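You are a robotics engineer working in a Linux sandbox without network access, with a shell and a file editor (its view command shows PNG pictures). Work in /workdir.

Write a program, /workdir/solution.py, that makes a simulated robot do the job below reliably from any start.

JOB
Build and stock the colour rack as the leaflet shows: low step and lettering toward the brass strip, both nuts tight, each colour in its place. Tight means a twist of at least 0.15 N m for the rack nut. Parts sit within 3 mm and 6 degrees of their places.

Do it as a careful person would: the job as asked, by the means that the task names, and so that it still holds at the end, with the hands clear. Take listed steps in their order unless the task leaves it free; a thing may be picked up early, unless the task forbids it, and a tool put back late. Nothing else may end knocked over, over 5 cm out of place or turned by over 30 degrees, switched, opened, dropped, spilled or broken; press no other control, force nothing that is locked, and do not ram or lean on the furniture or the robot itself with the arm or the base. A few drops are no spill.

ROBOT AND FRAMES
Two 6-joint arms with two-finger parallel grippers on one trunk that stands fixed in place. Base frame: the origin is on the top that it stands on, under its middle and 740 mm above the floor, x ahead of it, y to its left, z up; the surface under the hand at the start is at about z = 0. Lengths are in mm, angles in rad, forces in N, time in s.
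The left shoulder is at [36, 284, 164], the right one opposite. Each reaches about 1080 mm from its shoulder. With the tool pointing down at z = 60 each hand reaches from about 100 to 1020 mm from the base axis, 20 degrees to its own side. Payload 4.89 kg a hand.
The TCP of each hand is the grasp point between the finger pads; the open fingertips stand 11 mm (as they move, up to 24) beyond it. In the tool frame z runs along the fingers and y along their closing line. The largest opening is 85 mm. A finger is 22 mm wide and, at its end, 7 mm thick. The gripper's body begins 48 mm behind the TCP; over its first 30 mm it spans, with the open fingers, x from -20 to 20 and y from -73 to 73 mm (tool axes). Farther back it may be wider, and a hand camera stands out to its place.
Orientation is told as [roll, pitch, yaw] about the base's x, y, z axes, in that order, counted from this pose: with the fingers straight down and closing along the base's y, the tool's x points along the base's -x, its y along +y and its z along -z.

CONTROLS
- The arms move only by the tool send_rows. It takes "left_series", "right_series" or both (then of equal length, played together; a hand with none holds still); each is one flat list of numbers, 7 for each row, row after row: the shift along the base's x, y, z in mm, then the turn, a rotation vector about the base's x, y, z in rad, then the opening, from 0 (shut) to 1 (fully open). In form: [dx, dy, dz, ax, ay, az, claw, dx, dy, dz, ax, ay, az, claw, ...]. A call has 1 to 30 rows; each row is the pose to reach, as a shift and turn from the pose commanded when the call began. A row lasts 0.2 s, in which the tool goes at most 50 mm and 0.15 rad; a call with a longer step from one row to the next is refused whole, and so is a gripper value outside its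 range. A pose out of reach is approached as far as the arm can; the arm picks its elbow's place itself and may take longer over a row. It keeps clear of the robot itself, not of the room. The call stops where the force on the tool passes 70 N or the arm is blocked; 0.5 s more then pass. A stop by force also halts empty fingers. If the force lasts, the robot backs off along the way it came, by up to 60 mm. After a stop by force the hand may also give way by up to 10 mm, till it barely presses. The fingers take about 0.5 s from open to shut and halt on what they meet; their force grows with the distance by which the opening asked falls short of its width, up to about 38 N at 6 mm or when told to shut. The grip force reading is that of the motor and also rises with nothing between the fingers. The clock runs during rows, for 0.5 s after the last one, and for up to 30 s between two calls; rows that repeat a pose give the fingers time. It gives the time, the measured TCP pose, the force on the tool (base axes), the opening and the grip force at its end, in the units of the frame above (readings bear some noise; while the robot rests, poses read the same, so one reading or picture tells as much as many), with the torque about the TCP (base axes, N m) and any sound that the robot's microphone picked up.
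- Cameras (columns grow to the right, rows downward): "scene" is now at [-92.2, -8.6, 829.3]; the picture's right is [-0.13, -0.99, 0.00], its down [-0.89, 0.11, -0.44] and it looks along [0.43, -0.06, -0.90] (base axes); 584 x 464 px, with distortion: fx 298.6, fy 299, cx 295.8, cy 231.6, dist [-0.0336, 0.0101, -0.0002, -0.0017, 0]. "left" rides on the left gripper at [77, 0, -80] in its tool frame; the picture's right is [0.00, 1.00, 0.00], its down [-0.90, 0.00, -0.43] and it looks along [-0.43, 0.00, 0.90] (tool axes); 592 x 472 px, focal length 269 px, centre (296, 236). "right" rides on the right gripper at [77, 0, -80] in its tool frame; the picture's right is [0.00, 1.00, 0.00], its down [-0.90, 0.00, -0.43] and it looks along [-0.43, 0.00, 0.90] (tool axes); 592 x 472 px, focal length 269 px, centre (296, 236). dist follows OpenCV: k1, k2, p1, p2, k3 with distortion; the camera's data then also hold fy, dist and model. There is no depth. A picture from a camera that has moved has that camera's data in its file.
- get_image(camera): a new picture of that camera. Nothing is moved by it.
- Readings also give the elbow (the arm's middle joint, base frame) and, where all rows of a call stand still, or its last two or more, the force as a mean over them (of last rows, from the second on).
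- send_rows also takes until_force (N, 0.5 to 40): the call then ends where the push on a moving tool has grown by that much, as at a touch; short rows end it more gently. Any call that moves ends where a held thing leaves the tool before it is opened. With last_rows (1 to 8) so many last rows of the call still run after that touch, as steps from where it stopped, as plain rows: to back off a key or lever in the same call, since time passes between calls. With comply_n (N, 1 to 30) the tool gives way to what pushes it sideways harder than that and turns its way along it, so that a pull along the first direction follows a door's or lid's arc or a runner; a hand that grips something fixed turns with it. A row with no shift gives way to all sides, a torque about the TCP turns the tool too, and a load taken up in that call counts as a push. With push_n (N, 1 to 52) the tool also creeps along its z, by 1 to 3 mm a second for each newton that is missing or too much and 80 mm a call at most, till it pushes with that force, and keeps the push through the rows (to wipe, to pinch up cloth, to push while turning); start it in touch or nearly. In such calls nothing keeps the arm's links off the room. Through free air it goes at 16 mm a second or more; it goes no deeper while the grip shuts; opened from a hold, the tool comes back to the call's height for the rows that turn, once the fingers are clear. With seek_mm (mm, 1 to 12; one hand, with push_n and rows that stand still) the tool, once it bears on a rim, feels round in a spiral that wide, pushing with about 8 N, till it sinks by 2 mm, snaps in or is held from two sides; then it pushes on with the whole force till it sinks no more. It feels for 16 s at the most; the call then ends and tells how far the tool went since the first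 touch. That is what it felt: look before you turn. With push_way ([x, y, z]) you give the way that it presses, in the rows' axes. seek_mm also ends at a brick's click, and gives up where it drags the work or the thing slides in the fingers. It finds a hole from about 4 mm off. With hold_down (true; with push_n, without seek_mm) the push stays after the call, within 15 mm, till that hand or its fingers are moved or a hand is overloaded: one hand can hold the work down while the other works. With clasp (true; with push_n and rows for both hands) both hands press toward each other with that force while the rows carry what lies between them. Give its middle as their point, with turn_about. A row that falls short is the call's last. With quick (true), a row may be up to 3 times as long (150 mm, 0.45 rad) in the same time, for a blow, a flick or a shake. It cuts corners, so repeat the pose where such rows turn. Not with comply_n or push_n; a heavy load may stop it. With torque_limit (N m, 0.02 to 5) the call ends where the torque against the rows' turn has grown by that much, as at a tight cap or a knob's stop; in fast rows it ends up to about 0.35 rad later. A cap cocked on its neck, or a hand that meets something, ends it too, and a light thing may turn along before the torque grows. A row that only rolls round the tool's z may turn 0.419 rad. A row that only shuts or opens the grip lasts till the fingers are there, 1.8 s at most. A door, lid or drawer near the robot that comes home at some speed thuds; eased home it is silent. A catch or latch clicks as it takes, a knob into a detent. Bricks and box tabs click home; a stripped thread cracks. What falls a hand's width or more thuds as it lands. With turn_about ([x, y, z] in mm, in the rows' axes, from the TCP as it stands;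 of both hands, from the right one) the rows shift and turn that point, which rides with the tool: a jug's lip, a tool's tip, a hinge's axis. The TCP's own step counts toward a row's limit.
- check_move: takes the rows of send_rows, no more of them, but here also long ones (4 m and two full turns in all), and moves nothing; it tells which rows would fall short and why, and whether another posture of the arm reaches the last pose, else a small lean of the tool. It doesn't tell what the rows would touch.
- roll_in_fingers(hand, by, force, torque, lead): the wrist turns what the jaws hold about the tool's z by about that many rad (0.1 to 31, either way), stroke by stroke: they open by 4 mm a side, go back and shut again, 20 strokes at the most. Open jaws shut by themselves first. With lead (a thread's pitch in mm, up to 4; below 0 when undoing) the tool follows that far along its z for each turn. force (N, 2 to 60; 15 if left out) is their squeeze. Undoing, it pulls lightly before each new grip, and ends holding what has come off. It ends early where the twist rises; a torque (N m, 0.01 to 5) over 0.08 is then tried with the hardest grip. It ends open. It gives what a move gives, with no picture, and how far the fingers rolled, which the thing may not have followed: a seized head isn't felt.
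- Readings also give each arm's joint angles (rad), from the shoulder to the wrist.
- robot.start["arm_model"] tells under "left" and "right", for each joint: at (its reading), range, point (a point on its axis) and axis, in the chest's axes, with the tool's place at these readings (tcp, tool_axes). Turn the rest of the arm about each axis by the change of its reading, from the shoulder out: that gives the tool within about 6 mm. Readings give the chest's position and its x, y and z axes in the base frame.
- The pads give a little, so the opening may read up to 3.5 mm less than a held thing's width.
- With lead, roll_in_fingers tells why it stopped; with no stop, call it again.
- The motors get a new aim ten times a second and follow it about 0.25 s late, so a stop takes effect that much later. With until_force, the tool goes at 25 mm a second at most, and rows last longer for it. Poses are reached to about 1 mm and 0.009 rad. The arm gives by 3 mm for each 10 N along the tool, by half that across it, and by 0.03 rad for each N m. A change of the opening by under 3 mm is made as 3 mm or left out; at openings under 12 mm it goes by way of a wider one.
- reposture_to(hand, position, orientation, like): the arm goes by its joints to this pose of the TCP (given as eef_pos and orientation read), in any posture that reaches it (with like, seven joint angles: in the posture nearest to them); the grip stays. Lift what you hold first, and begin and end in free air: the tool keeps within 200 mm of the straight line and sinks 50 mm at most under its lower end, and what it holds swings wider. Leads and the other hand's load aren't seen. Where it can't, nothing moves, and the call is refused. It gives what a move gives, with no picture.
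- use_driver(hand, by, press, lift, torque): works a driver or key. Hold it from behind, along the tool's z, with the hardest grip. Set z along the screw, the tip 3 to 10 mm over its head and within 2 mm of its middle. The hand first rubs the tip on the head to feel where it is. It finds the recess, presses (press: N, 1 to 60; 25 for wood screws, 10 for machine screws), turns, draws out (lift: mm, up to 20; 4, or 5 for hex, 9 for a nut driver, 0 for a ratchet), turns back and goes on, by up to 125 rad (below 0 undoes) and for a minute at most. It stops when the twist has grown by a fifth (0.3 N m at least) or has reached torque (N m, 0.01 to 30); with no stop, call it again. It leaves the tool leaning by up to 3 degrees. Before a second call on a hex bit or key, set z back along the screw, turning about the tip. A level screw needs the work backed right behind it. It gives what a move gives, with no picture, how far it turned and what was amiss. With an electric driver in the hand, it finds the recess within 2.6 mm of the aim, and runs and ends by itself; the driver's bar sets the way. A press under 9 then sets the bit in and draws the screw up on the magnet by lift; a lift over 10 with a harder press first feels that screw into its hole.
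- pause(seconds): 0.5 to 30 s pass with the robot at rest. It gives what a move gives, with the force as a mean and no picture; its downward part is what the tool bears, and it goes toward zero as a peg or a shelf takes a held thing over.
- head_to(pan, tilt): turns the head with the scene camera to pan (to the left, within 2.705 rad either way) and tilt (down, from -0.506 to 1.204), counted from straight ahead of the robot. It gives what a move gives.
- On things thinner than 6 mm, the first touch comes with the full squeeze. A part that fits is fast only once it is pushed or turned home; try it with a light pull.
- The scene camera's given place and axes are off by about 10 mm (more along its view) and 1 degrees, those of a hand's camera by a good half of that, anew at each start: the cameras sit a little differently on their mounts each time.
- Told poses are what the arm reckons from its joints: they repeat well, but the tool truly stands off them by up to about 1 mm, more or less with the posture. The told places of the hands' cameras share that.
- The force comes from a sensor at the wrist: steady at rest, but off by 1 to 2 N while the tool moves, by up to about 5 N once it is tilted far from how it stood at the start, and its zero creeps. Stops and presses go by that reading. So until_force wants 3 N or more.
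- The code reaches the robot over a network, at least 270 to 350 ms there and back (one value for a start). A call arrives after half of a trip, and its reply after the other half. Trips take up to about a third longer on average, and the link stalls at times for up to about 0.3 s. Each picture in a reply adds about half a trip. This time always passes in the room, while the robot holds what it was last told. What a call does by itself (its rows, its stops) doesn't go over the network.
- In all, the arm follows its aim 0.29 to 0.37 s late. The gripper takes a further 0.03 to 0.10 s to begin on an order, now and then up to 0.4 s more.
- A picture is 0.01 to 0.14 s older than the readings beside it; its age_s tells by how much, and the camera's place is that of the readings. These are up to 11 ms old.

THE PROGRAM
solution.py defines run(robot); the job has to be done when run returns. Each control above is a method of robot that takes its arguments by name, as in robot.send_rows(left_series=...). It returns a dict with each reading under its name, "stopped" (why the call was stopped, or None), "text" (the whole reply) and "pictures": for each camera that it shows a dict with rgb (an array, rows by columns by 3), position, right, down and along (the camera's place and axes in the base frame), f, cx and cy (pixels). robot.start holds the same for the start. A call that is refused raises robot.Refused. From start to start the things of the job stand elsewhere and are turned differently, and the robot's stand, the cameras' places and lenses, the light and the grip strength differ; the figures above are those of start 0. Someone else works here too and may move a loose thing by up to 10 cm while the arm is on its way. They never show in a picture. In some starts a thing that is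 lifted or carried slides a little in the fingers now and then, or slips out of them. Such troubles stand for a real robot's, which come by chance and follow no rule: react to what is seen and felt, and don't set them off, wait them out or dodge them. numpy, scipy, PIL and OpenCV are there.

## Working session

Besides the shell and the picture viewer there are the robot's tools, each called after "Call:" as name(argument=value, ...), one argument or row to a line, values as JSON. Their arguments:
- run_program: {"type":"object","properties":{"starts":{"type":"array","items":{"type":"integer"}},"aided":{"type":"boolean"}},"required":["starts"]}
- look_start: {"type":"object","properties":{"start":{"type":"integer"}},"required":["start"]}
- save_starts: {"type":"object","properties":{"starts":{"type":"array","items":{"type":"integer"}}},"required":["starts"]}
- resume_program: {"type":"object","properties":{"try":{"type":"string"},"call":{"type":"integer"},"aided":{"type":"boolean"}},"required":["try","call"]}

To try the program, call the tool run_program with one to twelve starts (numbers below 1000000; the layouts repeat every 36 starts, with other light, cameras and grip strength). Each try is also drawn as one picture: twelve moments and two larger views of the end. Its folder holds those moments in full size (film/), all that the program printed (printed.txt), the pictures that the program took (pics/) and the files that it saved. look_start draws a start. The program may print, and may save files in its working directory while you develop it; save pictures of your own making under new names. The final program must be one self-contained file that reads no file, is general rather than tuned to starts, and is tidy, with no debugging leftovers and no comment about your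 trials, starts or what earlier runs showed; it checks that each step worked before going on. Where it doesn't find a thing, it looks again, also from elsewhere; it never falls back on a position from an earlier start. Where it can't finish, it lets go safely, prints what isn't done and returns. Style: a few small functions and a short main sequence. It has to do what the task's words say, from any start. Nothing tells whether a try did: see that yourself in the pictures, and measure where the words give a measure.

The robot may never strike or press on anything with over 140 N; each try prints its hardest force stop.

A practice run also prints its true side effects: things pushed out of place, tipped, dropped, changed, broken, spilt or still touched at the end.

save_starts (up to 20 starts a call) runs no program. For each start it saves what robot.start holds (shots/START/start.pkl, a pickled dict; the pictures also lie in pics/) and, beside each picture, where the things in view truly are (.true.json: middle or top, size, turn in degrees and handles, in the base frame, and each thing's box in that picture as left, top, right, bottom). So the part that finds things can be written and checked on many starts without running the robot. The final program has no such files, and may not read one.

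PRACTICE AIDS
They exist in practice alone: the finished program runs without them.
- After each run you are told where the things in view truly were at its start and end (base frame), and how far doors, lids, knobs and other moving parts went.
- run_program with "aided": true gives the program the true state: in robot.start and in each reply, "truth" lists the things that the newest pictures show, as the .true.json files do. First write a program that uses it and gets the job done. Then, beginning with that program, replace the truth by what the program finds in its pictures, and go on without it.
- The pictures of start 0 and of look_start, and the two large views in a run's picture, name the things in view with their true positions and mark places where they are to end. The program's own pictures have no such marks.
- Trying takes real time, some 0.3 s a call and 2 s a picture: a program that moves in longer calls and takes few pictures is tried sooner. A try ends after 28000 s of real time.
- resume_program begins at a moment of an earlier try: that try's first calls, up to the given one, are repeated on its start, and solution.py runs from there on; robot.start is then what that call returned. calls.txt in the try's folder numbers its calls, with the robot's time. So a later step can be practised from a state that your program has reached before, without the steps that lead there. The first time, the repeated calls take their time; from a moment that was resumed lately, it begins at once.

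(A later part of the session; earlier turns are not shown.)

```bash
cd /workdir && cat src/40_world.py src/50_arm.py
```

```text
# ---------------------------------------------------------------- what stands where

TABLE, TABLE_SPAN = frame(300, -150), (350, 690)
HANGING = [frame(320, 0, 290, pitch=QUARTER, yaw=yaw) for yaw in (-QUARTER, QUARTER)]   # a shelf between the arms


def face_forward(views, pose):
    """The board's pose with the lettering on its -y face, as the view that sees a face best tells it."""
    def squareness(view):
        eye = apply(inv(pose), view.camera[:3, 3]) - (0, 0, 114)
        return view.shows(apply(pose, [(0, 0, 114)])) * abs(eye[1]) / (eye @ eye)

    view = max(views, key=squareness)
    side = np.sign(apply(inv(pose), view.camera[:3, 3])[1])
    strips = (apply(pose, skin([((-90, 90), (2 * side, 2 * side), zs)], 2.)) for zs in ((109, 119), (75, 85)))
    band, plain = (sample(view.cue('light'), view.project(strip)[None]) for strip in strips)
    lettered = np.nanpercentile(band, 85) > 1.4 * np.nanpercentile(plain, 85)
    return pose if lettered == (side < 0) else pose @ frame(yaw=np.pi)


def seam(view, pose, top):
    """How clearly a view shows a dark line round a container where its lid would end."""
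    x, y, _ = apply(inv(pose), view.camera[:3, 3])
    angles, heights = np.meshgrid(np.arctan2(y, x) + np.linspace(-.7, .7, 21), top - np.arange(4.5, 12.5, .25))
    spots = apply(pose, np.stack([15 * np.cos(angles), 15 * np.sin(angles), heights], -1))
    shade = np.log(sample(view.cue('light'), view.project(spots)) + .05)
    dips = np.minimum(shade[:-10], shade[10:]) - shade[5:-5]
    return np.median(np.nan_to_num(dips), 1).max() * (np.hypot(x, y) > 30)


def lid_up(views, part):
    """A container's pose with its z toward the lid. One that stands is taken to be upright unless it clearly is
    not."""
    turned = part.pose @ frame(z=part.kind.top, pitch=np.pi)
    here, there = (sum(seam(view, pose, part.kind.top) for view in views) for pose in (part.pose, turned))
    return turned if there - here > .03 * part.pose[2, 2] else part.pose


@dataclass(eq=False)
class Part:
    kind: Kind
    place: np.ndarray = None    # its pose in the finished rack
    supports: Sequence = ()     # the parts that it then rests on
    pose: np.ndarray = None     # where it was last seen
    home: np.ndarray = None     # where it last stood on the table or in its stand
    installed: bool = False
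    knocked: bool = False       # whether it has moved by itself and needs a closer look
    tried: list = field(default_factory=list)   # the poses of the hand that have reached for it

    @property
    def middle(self):
        return apply(self.pose, self.kind.middle)

    @property
    def points(self):
        return apply(self.pose, self.kind.points)

    @property
    def standing(self):
        return tilt(self.pose) < .1 and abs(self.pose[2, 3] - self.kind.rest) < 2

    def seen_in(self, views):
        """The four nearest of the views that have the part in their picture."""
        middle = self.middle[None]
        return sorted((view for view in views if view.shows(middle)), key=lambda view: view.distance(middle))[:4]

    def meets(self, other):
        """Whether the core of the part lies in another."""
        return clearance(other.kind.boxes, other.pose, self.middle + .4 * (self.points - self.middle)) < .5

    def note(self, pose):
        self.pose = pose
        if self.standing:
            self.home = pose

    def swap(self, other):
        """Change roles with a loose part of the same kind."""
        self.pose, other.pose = other.pose, self.pose
        self.home, other.home = other.home, self.home
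        self.tried, other.tried = other.tried, self.tried

    def settle(self):
        """Make the pose lie exactly flat, and on a floor, where it nearly does."""
        middle, axes, size = self.middle, self.pose[:3, :3], self.kind.size
        if self.kind.round:
            axes = axes @ frame(yaw=np.arctan2(axes[2, 1], axes[2, 0]))[:3, :3]
        k = abs(axes[2]).argmax()
        if np.delete(abs(axes[2]) * size, k).sum() < min(6, size.max() / 6):
            axes = Rotation.from_rotvec(np.cross(axes[:, k] * np.sign(axes[2, k]), UP)).as_matrix() @ axes
            floors = self.kind.rest + self.kind.middle[2], *np.add(FLOORS, size[k] / 2)
            middle[2] = next((z for z in floors if abs(z - middle[2]) < 2.5), middle[2])
        self.pose = posed(axes, middle) @ frame(*-self.kind.middle)


class World:
    """The parts, in the leaflet's order, and the fixed things round them."""

    def __init__(self):
        self.plinth = Part(PLINTH, np.eye(4), installed=True)
        self.sides = [Part(SIDE, frame(4, y, 2), [self.plinth]) for y in (SIDE_Y, -SIDE_Y)]
        self.shelves = [Part(SHELF, frame(x, 0, z, yaw=np.pi / 2), self.sides) for x, z in STEPS]
        self.nuts = [Part(NUT, frame(STEPS[2][0], side.place[1, 3], 105), [side]) for side in self.sides]
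        self.board = Part(BOARD, frame(74.6, 0, 75, yaw=-np.pi / 2), self.sides)
        self.stock = []
        self.backdrop = np.zeros((0, 3))
        self.spots = []     # places on the table from which parts have been taken

    @property
    def parts(self):
        return self.sides + self.shelves + self.nuts + [self.board] + self.stock

    @property
    def known(self):
        return [part for part in [self.plinth] + self.parts if part.pose is not None]

    @property
    def rack(self):
        return [part for part in self.known if part.installed]

    def obstacles(self, but=None):
        parts = [part.points for part in self.known if part is not but]
        stands = [apply(part.home, part.kind.stand_points) for part in self.parts if part.home is not None]
        return np.vstack([self.backdrop] + parts + stands)

    def target(self, part):
        """The pose in which a part sits on its supports as they now stand."""
        nominal = self.plinth.pose @ part.place
        contacts = np.array([part.place[:3, 3]] * len(part.supports))
        if len(contacts) == 2:
            contacts[:, 1] = SIDE_Y, -SIDE_Y
        shifts = np.array([apply(inv(self.plinth.pose) @ support.pose @ inv(support.place), point) - point
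                           for support, point in zip(part.supports, contacts)])
        turn = (shifts[-1, 0] - shifts[0, 0]) / (2 * SIDE_Y)
        return frame(*self.plinth.pose[:3, :2] @ shifts.mean(0)[:2]) @ nominal @ frame(yaw=turn)

    def sits(self, part, loose=0.):
        """Whether a part is in its place, or at most `loose` above it."""
        error = inv(self.target(part)) @ part.pose
        x, y, z = apply(error, part.kind.middle) - part.kind.middle
        turn = min(abs(wrap(heading(error) - same)) for same in part.kind.symmetry) * (not part.kind.round)
        return np.linalg.norm((x, y, z - np.clip(z, 0, loose))) < 3 and max(tilt(error), turn) < .1

    def destinations(self, part):
        """Lists of poses to take a part to, the most useful first: its place; upright where something stood
        before; lying there; hanging in the air for the other hand."""
        yield [self.target(part)]
        kind, points = part.kind, self.obstacles(but=part)
        spots = [spot for spot in self.spots if not kind.stand and gap(spot, part.pose) > 30 * part.standing]
        lying = [spot @ frame(z=kind.size[0] / 2, pitch=-QUARTER, yaw=yaw) @ frame(*-kind.middle)
                 for spot in spots for yaw in ALL_ROUND[::2] if kind.round and not part.standing]
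        for poses in spots, lying, HANGING * (kind is SHELF and tilt(part.pose) > 2):
            yield [pose for pose in poses if clearance(kind.boxes, pose, points) > 20]

    def shape(self, parts, about):
        """The edges of several parts in one frame, without those that other parts hide."""
        poses = {part: inv(about) @ part.pose for part in parts}
        screens = [(part, part.pose, part.kind.boxes) for part in self.known] + [
            (None, part.home, part.kind.stand) for part in self.parts if part.home is not None]
        screens = [(part, inv(pose) @ about, boxes) for part, pose, boxes in screens if gap(pose, about) < 350]

        def edges(eye):
            groups = []
            for part in parts:
                own = moved_edges(part.kind.shape(apply(inv(poses[part]), eye)), poses[part])
                points = np.vstack([group[1] for group in own])
                hidden = np.zeros(len(points), bool)
                for other, into, boxes in screens:
                    for box in boxes if other is not part else ():
                        hidden |= hidden_by(box, apply(into, eye), apply(into, points))
                shown = np.split(~hidden, np.cumsum([len(group[1]) for group in own]))
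                groups += [only(group, keep) for group, keep in zip(own, shown) if keep.any()]
            return groups
        return edges

    def fit(self, views, parts, slack, about=None, reaches=(6, 3, 2)):
        """Move parts as one until their edges match the pictures. Gives the share of edges that then agree."""
        about = parts[0].pose if about is None else about
        shape = self.shape(parts, about)
        fitted = refine(views, shape, about, slack, reaches)
        for part in parts:
            part.pose = fitted @ inv(about) @ part.pose
        return agreement(views, shape, fitted)

    def fit_rack(self, views, least, guess=None):
        """Fit the rack as it stands so far, if that share of its edges then agrees. Gives whether it did."""
        before = self.plinth.pose
        shape = self.shape([part for part in self.rack if not part.kind.round], before)
        fitted = refine(views, shape, before if guess is None else guess, (3, 3, 1, 0, 0, .02))
        if agreement(views, shape, fitted) < least:
            return False
        for part in self.rack:
            part.pose = fitted @ inv(before) @ part.pose
        return True

    def find_rack(self, views):
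        """Fit the rack where it was, or else search round there. Gives whether it was found."""
        if self.fit_rack(views, .5):
            return True
        guesses = Map(views, self.plinth.pose, (130, 130)).search(PLINTH.probes, PLINTH.turns, 3)
        return any(self.fit_rack(views, .6, guess) for guess, _ in guesses)

    def fit_level(self, views, part, reaches=(6, 3, 2)):
        """Fit a loose part whose height and attitude are known."""
        turn = 0 if part.kind.round and tilt(part.pose) < .1 else .1
        return self.fit(views, [part], (5, 5, 0, 0, 0, turn), frame(*part.middle), reaches)

    def fit_loose(self, views, part, reaches=(8, 4, 2)):
        """Fit a loose part that may stand or lie in any way."""
        if part.standing:
            slack = (5, 5, 0, .03 * (part.kind is BOARD), 0, .1 * (not part.kind.round))
            return self.fit(views, [part], slack, reaches=(5, 2))
        slack = (5, 5, 5, .2, .2, .2 * (not part.kind.round))
        self.fit(views, [part], slack, part.pose @ frame(*part.kind.middle), reaches)
        part.settle()
        return self.fit_level(views, part, (2,))

    def fit_held(self, views, part, hand):
        """Fit a part between the fingers: near where it was gripped and, failing that, as if it had slid."""
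        gripped = inv(hand) @ part.pose
        slack = (1, .3, 1, 0, 0, 0) if part.kind.round else (3, .3 * (part.kind is SHELF), 3, 0, .03, 0)
        found = [(self.fit(views, [part], slack, hand, (4, 2) if part.kind.round else (10, 5, 2, 2)), part.pose)]
        for x, z, pitch in product((-5, 0, 5), (0, -6, -12), (-.15, 0, .15)) if found[0][0] < .6 else ():
            part.pose = hand @ frame(x, 0, z, pitch=pitch) @ gripped
            found.append((self.fit(views, [part], (4, 0, 4, 0, .1, 0), hand, (8, 4, 2)) - .15, part.pose))
        agree, part.pose = max(found, key=lambda item: item[0])
        return agree

    def find(self, views, part, around=TABLE, span=TABLE_SPAN, least=.05, fallen=False):
        """Search pictures for a part, anywhere but where the others are. Gives whether it was found."""
        kind, last, found = part.kind, (part.pose, part.home), []
        others = [other for other in self.known if other not in (part, self.plinth, *part.supports)]
        guesses = Map(views, frame(*around[:2, 3], kind.rest), span, 4.).search(kind.probes, kind.turns, 8)
        for probes, rolls in ((kind.probes, kind.rolls), (kind.underside, (np.pi,))) if fallen else ():
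            guesses += Scatter(views, kind, probes, rolls).search(around, span) if probes else []
        for pose, score in guesses + [(self.target(part), .4)] * fallen:
            part.home = last[1]
            part.note(pose)
            if score > .1 and (near := part.seen_in(views)) and not any(map(part.meets, others)):
                agree = self.fit_loose(near, part)
                if (part.standing or agree > .55) and not any(map(part.meets, others)):
                    found.append((score * agree, part.pose))
        score, pose = max(found, key=lambda item: item[0], default=(0, None))
        part.pose, part.home = last
        if score > least:
            part.note(face_forward(views, pose) if kind is BOARD else pose)
        return score > least

    def review(self, views, but=None):
        """Look again for the loose parts and the stock that the views should show and do not."""
        for part in (part for part in self.known if part is not but and (part in self.stock or not part.installed)):
            last, near = part.pose, [view for view in part.seen_in(views) if view.distance(part.middle) < 520]
            agree = self.fit_level(near, part, (3, 2)) if len(near) > 1 else 1
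            part.pose = last
            if agree < .45 and self.find(views, part, frame(*part.middle), (140, 140), .12, fallen=True):
                part.installed = part.installed and self.sits(part)
                part.knocked = not part.installed

    def read_leaflet(self, views):
        """Find the leaflet behind the plinth and read from its plan which colour goes where."""
        probes = [('ink', DISCS.reshape(-1, 3), DISCS.reshape(-1, 3) + (0, way * 9.55, 0)) for way in (-1, 1)]
        (leaflet, _), = Map(views, self.plinth.pose @ frame(160), (70, 150), 2.).search(probes, np.arange(-.3, .31, .1))
        leaflet = refine(views, plan_edges, leaflet, (3, 3, 0, 0, 0, .1), (4, 2))
        if agreement(views, plan_edges, leaflet) < .85:
            return False
        self.backdrop = apply(leaflet, skin(BACKDROP, 14.))
        for shelf, kinds, discs in reversed(list(zip(self.shelves, ROWS, DISCS))):
            spots = apply(leaflet, discs[:, None] + apply(LEAN, ring(4.2, 0, 12)))
            rgb = np.nanmedian(np.hstack([sample(view.rgb, view.project(spots)) for view in views]), 1)
            fits = np.array([likeness(rgb[None], colour)[0] for colour in kinds])
            for kind, column in zip(kinds.values(), linear_sum_assignment(-fits)[1]):
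                self.stock.append(Part(kind, shelf.place @ frame(POCKETS[column], 0, 5, yaw=-np.pi / 2), [shelf]))
        return True


# ---------------------------------------------------------------- moving

WRIST_HEIGHT, WRIST_OFFSET, SHOULDER_HEIGHT, UPPER_ARM, FOREARM = 242., 134., 163., 425., 392.
MAST = skin([((-45, 48), (-45, 45), (0, 90)), ((-110, 88), (-35, 35), (80, 135)), ((-110, 25), (-25, 25), (135, 700))],
            10.)
FOOT = np.vstack([ring(76, z, 36) for z in range(0, 240, 15)])
TUBE = np.vstack([ring(1, z) for z in np.linspace(0, 1, 30)] + [ring(radius, 1) for radius in (.2, .45, .7)])
SHOULDER = apply(frame(z=SHOULDER_HEIGHT, roll=-QUARTER), TUBE * (63, 63, 205))


class Arm:
    """One arm with its hand and camera. `pose` is where the hand is, `aim` where it was last told to be."""

    def __init__(self, robot, name):
        self.robot, self.name, self.side = robot, name, 1 if name == 'left' else -1
        self.base = np.add(robot.start['arm_model'][name]['point'][0], robot.start['chest position'])[:2]
        self.mount_error, self.frame_error, self.bias = np.eye(4), np.eye(4), np.zeros(3)
        self.reply, self.claw = robot.start, 1.
        self.aim = self.pose
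        self.load = self.hold = None    # the part that it holds, and how
        self.grip = self.source = None  # that part's pose in the hand's frame, and where it was taken from
        self.trail = []                 # the poses of its ways through free air
        self.wrist_boxes = [((-45, 45), sorted((-40 * self.side, 170 * self.side)), (-42, 200))]
        self.wrist_points = skin(self.wrist_boxes, 15.)

    @property
    def pose(self):
        position = self.reply[self.name + '_eef_pos'] + self.bias
        return self.frame_error @ frame(*position, *self.reply[self.name + '_orientation'])

    @property
    def opening(self):
        return self.reply[self.name + '_opening']

    @property
    def gripping(self):
        """Whether the fingers stand as far apart as their hold needs."""
        return -min(4, .6 * self.hold.width) < self.opening - self.hold.width < 3

    @property
    def parking(self):
        return self.from_polar(self.side * 2.5, 380, 560, 0, 0, self.side * 2.)

    @property
    def parked(self):
        return gap(self.aim, self.parking) < 20

    def shift_frame(self, shift):
        self.frame_error, self.aim = shift @ self.frame_error, shift @ self.aim

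    def look(self):
        view = View(self.robot.get_image(camera=self.name)['pictures'][self.name], self)
        offset = view.hand[:3, 3] - self.pose[:3, 3]
        self.bias += inv(self.frame_error)[:3, :3] @ offset
        self.aim = frame(*offset) @ self.aim
        return view

    def series(self, poses):
        rows, turn = [], np.zeros(3)
        for pose in poses:
            short = Rotation.from_matrix(pose[:3, :3] @ self.aim[:3, :3].T).as_rotvec()
            turn = min((short, short - 2 * np.pi * unit(short)), key=lambda way: np.linalg.norm(way - turn))
            rows += [*(pose[:3, 3] - self.aim[:3, 3]), *turn, self.claw]
        return {self.name + '_series': [float(value) for value in rows]}

    def can(self, *legs):
        """Whether the arm gets through these lists of poses without meeting the robot."""
        poses = [pose for leg in legs for pose in leg[::-(len(leg) * len(legs) // 28 + 1)][::-1]]
        try:
            return 'every row is in reach' in self.robot.check_move(**self.series(poses))['text']
        except self.robot.Refused:
            return False

    def send(self, poses, **options):
        """Run through closely spaced poses. Gives the reason if the robot stopped early."""
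        for first in range(0, len(poses), 30):
            part = poses[first:first + 30]
            try:
                self.reply = self.robot.send_rows(**self.series(part), **options)
            except self.robot.Refused as refusal:
                raise Trouble(f'a move was refused: {refusal}')
            error = coords(inv(part[-1]) @ self.pose)
            on_course = abs(error[:3]).max() < 1.5 and abs(error[3:]).max() < .015 and not self.reply['stopped']
            self.aim = part[-1] @ frame(*error / 2) if on_course else self.pose
            if self.reply['stopped']:
                return self.reply['stopped']

    def follow(self, poses, **options):
        """Run through poses in free air."""
        stopped = self.send(poses + poses[-1:], **options)
        if stopped or np.linalg.norm(self.pose[:3, 3] - poses[-1][:3, 3]) > 5:
            raise Trouble(f'the {self.name} hand did not arrive: {stopped or "out of reach"}')

    def go(self, goal, stride=42., **options):
        self.follow(line(self.aim, goal, stride), **options)

    def press(self, depth):
        """Aim that much deeper than where the hand is held up."""
        goal = raised(self.aim, -depth)
        if not self.send([goal] * 2):
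            self.aim = goal

    def set_opening(self, width):
        self.claw = float(np.clip(width / 85, 0, 1))
        self.press(0)

    def polar(self, pose):
        """The wrist's bearing, distance and height from the arm's foot, then the hand's roll, pitch and yaw, the
        yaw counted so that it lies within the last joint's range."""
        x, y, z = apply(pose, (0, 0, WRIST_HEIGHT)) - np.r_[self.base, 0]
        bearing, distance, (roll, pitch, yaw) = np.arctan2(y, x), np.hypot(x, y), coords(pose)[3:]
        facing = self.facing(bearing, distance)
        return np.array([bearing, distance, z, roll, pitch, facing + wrap(yaw - facing)])

    def facing(self, bearing, distance):
        """The way that the shoulder turns the arm."""
        return bearing + self.side * np.arcsin(min(1, WRIST_OFFSET / distance))

    def from_polar(self, bearing, distance, z, roll, pitch, yaw):
        x, y = self.base + distance * np.array([np.cos(bearing), np.sin(bearing)])
        return frame(x, y, z, roll, pitch, yaw) @ frame(z=-WRIST_HEIGHT)

    def wrist(self, pose):
        """A level frame at the forearm's end while the hand is at a pose."""
        facing = frame(yaw=self.facing(*self.polar(pose)[:2]))
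        return frame(*apply(pose, WRIST_HEIGHT * UP) + 100 * unit(np.cross(pose[:3, 2], facing[:3, 1]))) @ facing

    def links(self, pose):
        """Points on the shoulder and upper arm, and on the forearm and wrist, while the hand is at a pose."""
        wrist = self.wrist(pose)
        turret = frame(*self.base, yaw=heading(wrist))
        out, _, up = apply(inv(turret), wrist[:3, 3]) - (0, 0, SHOULDER_HEIGHT)
        reach = min(np.hypot(out, up), UPPER_ARM + FOREARM - 1)
        lean = np.arctan2(out, up) - np.arccos((UPPER_ARM ** 2 + reach ** 2 - FOREARM ** 2) / (2 * UPPER_ARM * reach))
        upper = turret @ frame(0, -138 * self.side, SHOULDER_HEIGHT, pitch=lean)
        bend = np.arccos((reach ** 2 - UPPER_ARM ** 2 - FOREARM ** 2) / (2 * UPPER_ARM * FOREARM))
        lower = upper @ frame(0, 131 * self.side, UPPER_ARM, pitch=bend)
        return (np.vstack([apply(turret, SHOULDER * (1, -self.side, 1)), apply(upper, TUBE * (58, 58, UPPER_ARM))]),
                np.vstack([apply(lower, TUBE * (48, 48, FOREARM)), apply(wrist, self.wrist_points)]))

    def strain(self, pose):
        """How awkward a pose is for the arm, from 0 (easy) on; over 1 it is out of reach."""
        bearing, distance, *_, yaw = self.polar(pose)
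        _, y, z = self.wrist(pose)[:3, 3]
        return max(0, (330 - distance) / 125, (distance - 720) / 180, abs(yaw - self.facing(bearing, distance)) - 2,
                   (170 - z) / 75, -self.side * y / 600)

    def arc(self, start, goal, stride=42.):
        """Poses from one to another, nearly straight but keeping away from the arm's own foot."""
        a, b = self.polar(start), self.polar(goal)
        ends = [end[1] * np.exp(1j * end[0]) for end in (a, b)]
        for count in range(int(max(abs(b[YAW] - a[YAW]) / .14, gap(start, goal) / stride)) + 1, 300):
            steps = np.linspace(a, b, count + 1)
            steps[:, 1] = np.maximum(abs(np.linspace(*ends, count + 1)), min(a[1], b[1], 380))
            poses = [self.from_polar(*step) for step in steps]
            if all(np.linalg.norm(q[:3, 3] - p[:3, 3]) <= stride and np.trace(p[:3, :3].T @ q[:3, :3]) > 2.982
                   for p, q in zip(poses, poses[1:])):
                return poses[1:]

    def detours(self, start, goal):
        """Ways between two poses: the direct one first, then some that turn the hand farther from the foot."""
        yield self.arc(start, goal)
        a, b = self.polar(start), self.polar(goal)
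        for distance in (450, 560):
            stops = [start] + [self.from_polar(end[0], distance, *end[2:]) for end in (a, b) if end[1] < distance]
            if len(stops) > 1:
                yield [pose for p, q in zip(stops, stops[1:] + [goal]) for pose in self.arc(p, q)]


def sight(target, yaw, tilt, distance):
    """The hand's pose from which its camera sees a point in the free part of its picture, along a ray that
    heads toward yaw and is tilted from the vertical."""
    ray = frame(*target, pitch=-tilt, yaw=yaw)
    return ray @ frame(z=distance, pitch=.16) @ frame(*-MOUNT[:3, 3])
```

```bash
cd /workdir && sed -n 1,290p src/60_job.py
```

```text
# ---------------------------------------------------------------- the job

SURVEY = [((170, -320), -2.2, .45), ((150, 100), -1.57, .15), ((500, 330), 0, .3), ((320, 540), 0, 0)]
CALIBRATION = [(0, 1.3, .25, 320), (50, 0, .1, 260), (0, 0, .65, 260), (-50, 0, .1, 260), (0, -1.3, .25, 320)]
SPREAD, RELEASE = 11., 7.   # how much wider than a part the fingers open to take it and to let it go
TWIST, THREAD = .22, .8     # the nuts' torque in N m, and their pitch
SPIRAL = [.175 * turn * np.array([np.cos(turn), np.sin(turn)]) for turn in np.sqrt(np.linspace(30, 290, 20))]


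def overlap(part, hand, opening):
    """How far a hand must draw back for its fingertips to clear a part."""
    x, _, z = apply(inv(hand), part.points).T
    return max(0, z[abs(x) < 17].max(initial=-25) + tip_depth(opening))


class Job:
    def __init__(self, robot):
        self.robot, self.world = robot, World()
        self.arms = [Arm(robot, name) for name in ('right', 'left')]

    # -- getting about

    def other(self, arm):
        return self.arms[arm is self.arms[0]]

    def room(self, arm, poses, opening, part=None, grip=None):
        """The least room round a hand and its wrist at these poses, and round the part if it is carried."""
        things, other, hand = self.world.obstacles(but=part), self.other(arm), hand_boxes(opening)
        feet = np.vstack([FOOT + (*arm.base, 0), FOOT + (*other.base, 0)])
        points, idle = np.vstack([things, MAST]), other.links(other.aim)
        rooms = []
        for pose in poses:
            upper, lower = arm.links(pose)
            rooms += [clearance(hand, pose, np.vstack([points, upper])), clearance(hand, pose, feet) - 12,
                      clearance(arm.wrist_boxes, arm.wrist(pose), things)]
            if grip is not None:
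                near = np.vstack([points, feet, upper, lower, *idle])
                rooms += [clearance(part.kind.boxes, pose @ grip, near), lowest(part.kind.boxes, pose @ grip)]
        return min(rooms)

    def route(self, arm, goal, floor=0.):
        """The lowest level way to a pose that keeps clear of everything, else a climbing one, or None."""
        def room(poses):
            return self.room(arm, poses, arm.opening, arm.load, arm.grip)

        start, top, tries = arm.aim, max(arm.aim[2, 3], goal[2, 3], floor), 0
        for height in np.r_[top:460:30, top - 30:start[2, 3]:-40]:
            a, b = raised(start, height - start[2, 3]), raised(goal, max(height, top) - goal[2, 3])
            up, down, needed = line(start, a), line(b, goal), min(18, room([a, b]) - 1)
            if needed < 3 or room(up + down) <= 0:
                continue
            for way in (way for way in arm.detours(a, b) if room(way) >= needed):
                if arm.can(up, way, down):
                    return up + way + down
                tries += 1
            if tries > 5:
                break

    @staticmethod
    def take(arm, way):
        start = arm.aim
        arm.follow(way)
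        arm.trail += [start] + way

    def travel(self, arm, goal):
        """Go to a pose; where no way leads on from here, first back up the way that the hand came."""
        for _ in range(6):
            if way := self.route(arm, goal):
                return self.take(arm, way)
            stops = [arm.aim] + arm.trail[:-4:-1]
            back = sum(map(line, stops, stops[1:]), [])
            if not back or self.room(arm, back, arm.opening, arm.load, arm.grip) < 3:
                break
            del arm.trail[-3:]
            arm.follow(back)
        raise Trouble(f'the {arm.name} hand has no free way')

    def park(self, *arms):
        for arm in arms:
            if not arm.parked and not arm.load:
                self.travel(arm, arm.parking)

    def look_from(self, arm, poses, floor=0.):
        """Views from those of the poses that the arm can get to."""
        for pose in poses:
            way = self.room(arm, [pose], arm.opening, arm.load, arm.grip) > 15 and self.route(arm, pose, floor)
            if way:
                self.take(arm, way)
                yield arm.look()

    def look_round(self, spot, distances, slant, count):
        """So many views of a spot from different sides, by the hand that gets there best."""
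        views = []
        for arm in sorted(self.arms, key=lambda arm: abs(np.linalg.norm(spot[:2] - arm.base) - 480)):
            self.park(self.other(arm))
            arm.claw, ahead = 1., np.arctan2(*(spot[:2] - arm.base)[::-1])
            for turn in 0, 1.4, -1.4, 2.5, -2.5:
                poses = [sight(spot, ahead + turn, slant, distance) for distance in distances]
                view = next(self.look_from(arm, [pose for pose in poses if arm.strain(pose) < 1]), None)
                views += [view.hide_hand()] if view else []
                if len(views) == count:
                    return views
        return views

    # -- finding things

    def overlook(self, arm, shift=0.):
        """Views of the arm's half of the table."""
        self.park(self.other(arm))
        arm.claw = 1.
        poses = [sight((x + shift, y * arm.side, 0), yaw * arm.side + shift / 100, slant, 430)
                 for (x, y), yaw, slant in SURVEY]
        return [view.hide_hand() for view in self.look_from(arm, poses, 300)]

    def find_plinth(self, arm):
        for view in self.look_from(arm, [sight((400, y, 0), 0, .2, 430) for y in (-80, -330, 170)], 300):
            pose = spot_plinth(view, frame(400, view.camera[1, 3]), (280, 400), .5)
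            if agreement([view], plinth_edges, pose) > .6:
                return level(pose)
        raise Trouble('the plinth was not found')

    def calibrate(self, arm):
        """Fit the arm's camera, and the arm itself, to the plinth. Gives the views taken."""
        plinth = self.world.plinth
        for _ in range(2):
            seen = self.find_plinth(arm)
            poses = [sight(apply(seen, (0, y * arm.side, 18)), heading(seen) + yaw * arm.side, slant, distance)
                     for y, yaw, slant, distance in CALIBRATION]
            views = list(self.look_from(arm, poses[:1], 300)) + list(self.look_from(arm, poses[1:]))
            seen = calibrate(arm, views, seen)
            if len(views) > 2 and agreement(views, plinth_edges, seen) > .6:
                if plinth.pose is not None and gap(plinth.pose, seen) < 6:
                    arm.shift_frame(level(plinth.pose) @ inv(level(seen)))
                plinth.pose = arm.frame_error @ seen
                return [view.hide_hand() for view in views]
        raise Trouble(f'the {arm.name} camera could not be calibrated')

    def read_leaflet(self, arm):
        rack, views = self.world.plinth.pose, []
        poses = [sight(apply(rack, (150, y, 40)), heading(rack), .75, 280) for y in (-10, 60, -90, 140)]
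        for view in self.look_from(arm, poses):
            views.append(view.hide_hand())
            if len(views) > 1 and self.world.read_leaflet(views):
                return views
        raise Trouble('the leaflet could not be read')

    def survey(self):
        views = []
        for arm in self.arms:
            self.park(self.other(arm))
            views += self.calibrate(arm)
            if not self.world.stock:
                views += self.read_leaflet(arm)
            views += self.overlook(arm)
        for part in sorted(self.world.parts, key=lambda part: part.kind is NUT):
            self.world.find(views, part)

    def search(self, part):
        """Look for a part round its last place, then all over the table, then so from other viewpoints."""
        world, views = self.world, []
        if part.pose is not None:
            spot = frame(*part.middle[:2], 20)
            views = self.look_round(spot[:3, 3], (340, 400), .4, 3)
            world.review(views, but=part)
            if views and world.find(views, part, spot, (190, 190), .12, fallen=True):
                return True
        for shift in 0, 60, -60:
            for arm in self.arms:
                views += self.overlook(arm, shift)
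            if world.find(views, part) or world.find(views, part, fallen=True):
                return True
            views = []

    def look_for(self, part):
        """Find a part again, and see from close by how it stands or lies."""
        if not self.search(part):
            part.pose = None
            raise Trouble('it was not found')
        if part.kind.lidded or not part.standing:
            nearest, slant = 130 + part.kind.size.max() / 2, .3 + .4 * abs(part.pose[2, 2])
            views = self.look_round(part.middle, (nearest, nearest + 50, nearest + 110), slant, 3)
            if len(views) > 1:
                self.world.fit_loose(views, part, (6, 3, 2))
            if part.kind.lidded:
                part.pose = lid_up(views, part)
        self.park(*self.arms)

    # -- taking a part

    def effort(self, arm, part, hand, hold, spread):
        """What it costs to hold a part with the hand at a pose: infinite where the hand does not get there."""
        other = self.other(arm)
        taken = other.load and np.linalg.norm(hand[:3, 3] - other.aim[:3, 3]) < 50
        if tilt(hand) > .97 or abs(hand[2, 1]) > .5 or arm.strain(hand) > 1 or taken:
            return np.inf
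        room = self.room(arm, [withdrawn(hand, back) for back in (1.2, 25, 70)], hold.width + spread, part)
        if room < 1.5 or lowest(hand_boxes(hold.width), hand) < .4:
            return np.inf
        cramped = self.room(arm, [raised(hand, 70), raised(hand, 140)], hold.width, part, inv(hold.pose)) < 6
        again = sum(np.allclose(hand[:3, :3], old[:3, :3], atol=.3) and gap(hand, old) < 9 for old in part.tried)
        return arm.strain(hand) + 3 * tilt(hand) + 3 / room + 2 * (cramped + again)

    def stances(self, arm, part, poses, hold, spread, squareness=.15):
        """Those of a part's poses, turned about its axis, at which it can be so held, each after its cost and the
        cheapest first."""
        found = []
        for pose in (pose @ frame(yaw=turn) for pose, turn in product(poses, part.kind.symmetry)):
            twist = abs(wrap(heading(pose @ hold.pose) - heading(self.world.plinth.pose)))
            found.append((self.effort(arm, part, pose @ hold.pose, hold, spread) + squareness * twist, pose))
        return sorted((stance for stance in found if stance[0] < np.inf), key=lambda stance: stance[0])

    def options(self, part, goals):
        """The ways to bring a part to one of some poses: cost, arm, which of the like parts, hold, and its poses as
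        it is taken and as it is placed. Of like parts, a fallen one comes first, then those that crowd the rack."""
        world = self.world
        alike = [loose for loose in world.known if loose.kind is part.kind and not loose.installed]
        free = [arm for arm in self.arms if not arm.load]
        for arm, hold, loose in product(free, part.kind.holds, alike if part.standing else [part]):
            takings = self.stances(arm, loose, [loose.pose], hold, SPREAD)[:5]
            placings = takings and self.stances(arm, loose, goals, hold, RELEASE, 1 if part.kind.round else .15)[:2]
            extra = hold.cost + .4 * arm.parked + (part.kind is SHELF) * gap(loose.pose, world.plinth.pose) / 25
            for (taking, start), (placing, goal) in product(takings, placings):
                yield extra + taking + placing, arm, loose, hold, start, goal

    def approach(self, arm, part, grasp, end):
        """A way to above a grasp from which the hand gets down to it, with some to spare, and on to an end."""
        over = withdrawn(grasp, overlap(part, grasp, 10) + 80)
        near = [frame(*shift) @ grasp for shift in ring(4, -3, 4)] + [over]
        self.park(self.other(arm))
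        way = self.route(arm, over)
        if way and any(arm.can(way, near, carry, [end]) for carry in arm.detours(over, raised(end, 120))):
            return way

    def plan(self, part):
        """Bring a hand over the part in the best way that is in reach. Gives the arm and where the part can go."""
        for goals in self.world.destinations(part):
            for _, arm, loose, hold, start, goal in sorted(self.options(part, goals), key=lambda way: way[0])[:60]:
                if way := self.approach(arm, loose, start @ hold.pose, goal @ hold.pose):
                    part.swap(loose)
                    part.pose = start
                    part.tried.append(start @ hold.pose)
                    arm.hold, arm.claw = hold, (hold.width + SPREAD) / 85
                    self.take(arm, way)
                    return arm, goal
        raise Trouble('it is out of reach')

    def home_in(self, arm, part, reaches, slack=8.):
        """Correct a loose part's pose from close by."""
        expected, middle, views = part.pose, part.middle, [arm.look().hide_hand()]
        if self.other(arm).load:
            agree = self.world.fit(views, [part], (5, 5, 5, .02, .06, .02), reaches=reaches)
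        else:
            agree = self.world.fit_level(views, part, reaches)
        if agree < .4 / len(part.tried) ** .5 or np.linalg.norm(part.middle - middle) > slack:
            part.pose = expected
            raise Trouble('it is not where it was seen')
        part.note(part.pose)

    def pick(self, arm, part):
        """Come down on a part and grip it."""
        hold = arm.hold
        clear = overlap(part, part.pose @ hold.pose, hold.width)
        self.home_in(arm, part, (9, 4, 2))
        arm.go(withdrawn(part.pose @ hold.pose, clear + 10))
        self.home_in(arm, part, (4, 2))
        arm.go(withdrawn(part.pose @ hold.pose, clear + 4))
        arm.go(part.pose @ hold.pose, 5., until_force=6)
        if hold.width > 10:
            self.home_in(arm, part, (6, 3, 2), 2.5)
        arm.set_opening(hold.width - 9)
        if not arm.gripping:
            raise Trouble(f'the fingers closed to {arm.opening:.0f} mm')
        arm.load, arm.grip, arm.source = part, inv(hold.pose), part.pose
        if not part.kind.stand and part.points[:, 2].min() < 2:
            self.world.spots.append(frame(*part.middle[:2], yaw=heading(part.pose)))

    def lift(self, arm, part):
        """Raise a gripped part, edging away from anything that it would brush on its way up."""
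        def room(shift):
            column = [frame(*shift * min(z / 24, 1)) @ raised(arm.aim, z) for z in (8, 16, 24, 50, 90, 130, 170)]
            return min(self.room(arm, column, arm.opening, part, arm.grip), 8) - shift.any()

        upward = unit(UP - arm.aim[2, 1] * arm.aim[:3, 1])
        arm.go(frame(*upward * (26 if part.kind.stand else 8)) @ arm.aim, 8.)
        for shift in sorted(np.vstack([np.zeros(3), ring(20, 0, 8)]), key=room, reverse=True):
            way = line(arm.aim, frame(*shift) @ raised(arm.aim, 24), 10.)
            if not shift.any() or arm.can(way):
                return arm.follow(way)

    def hand_over(self, giver, part, pose):
```

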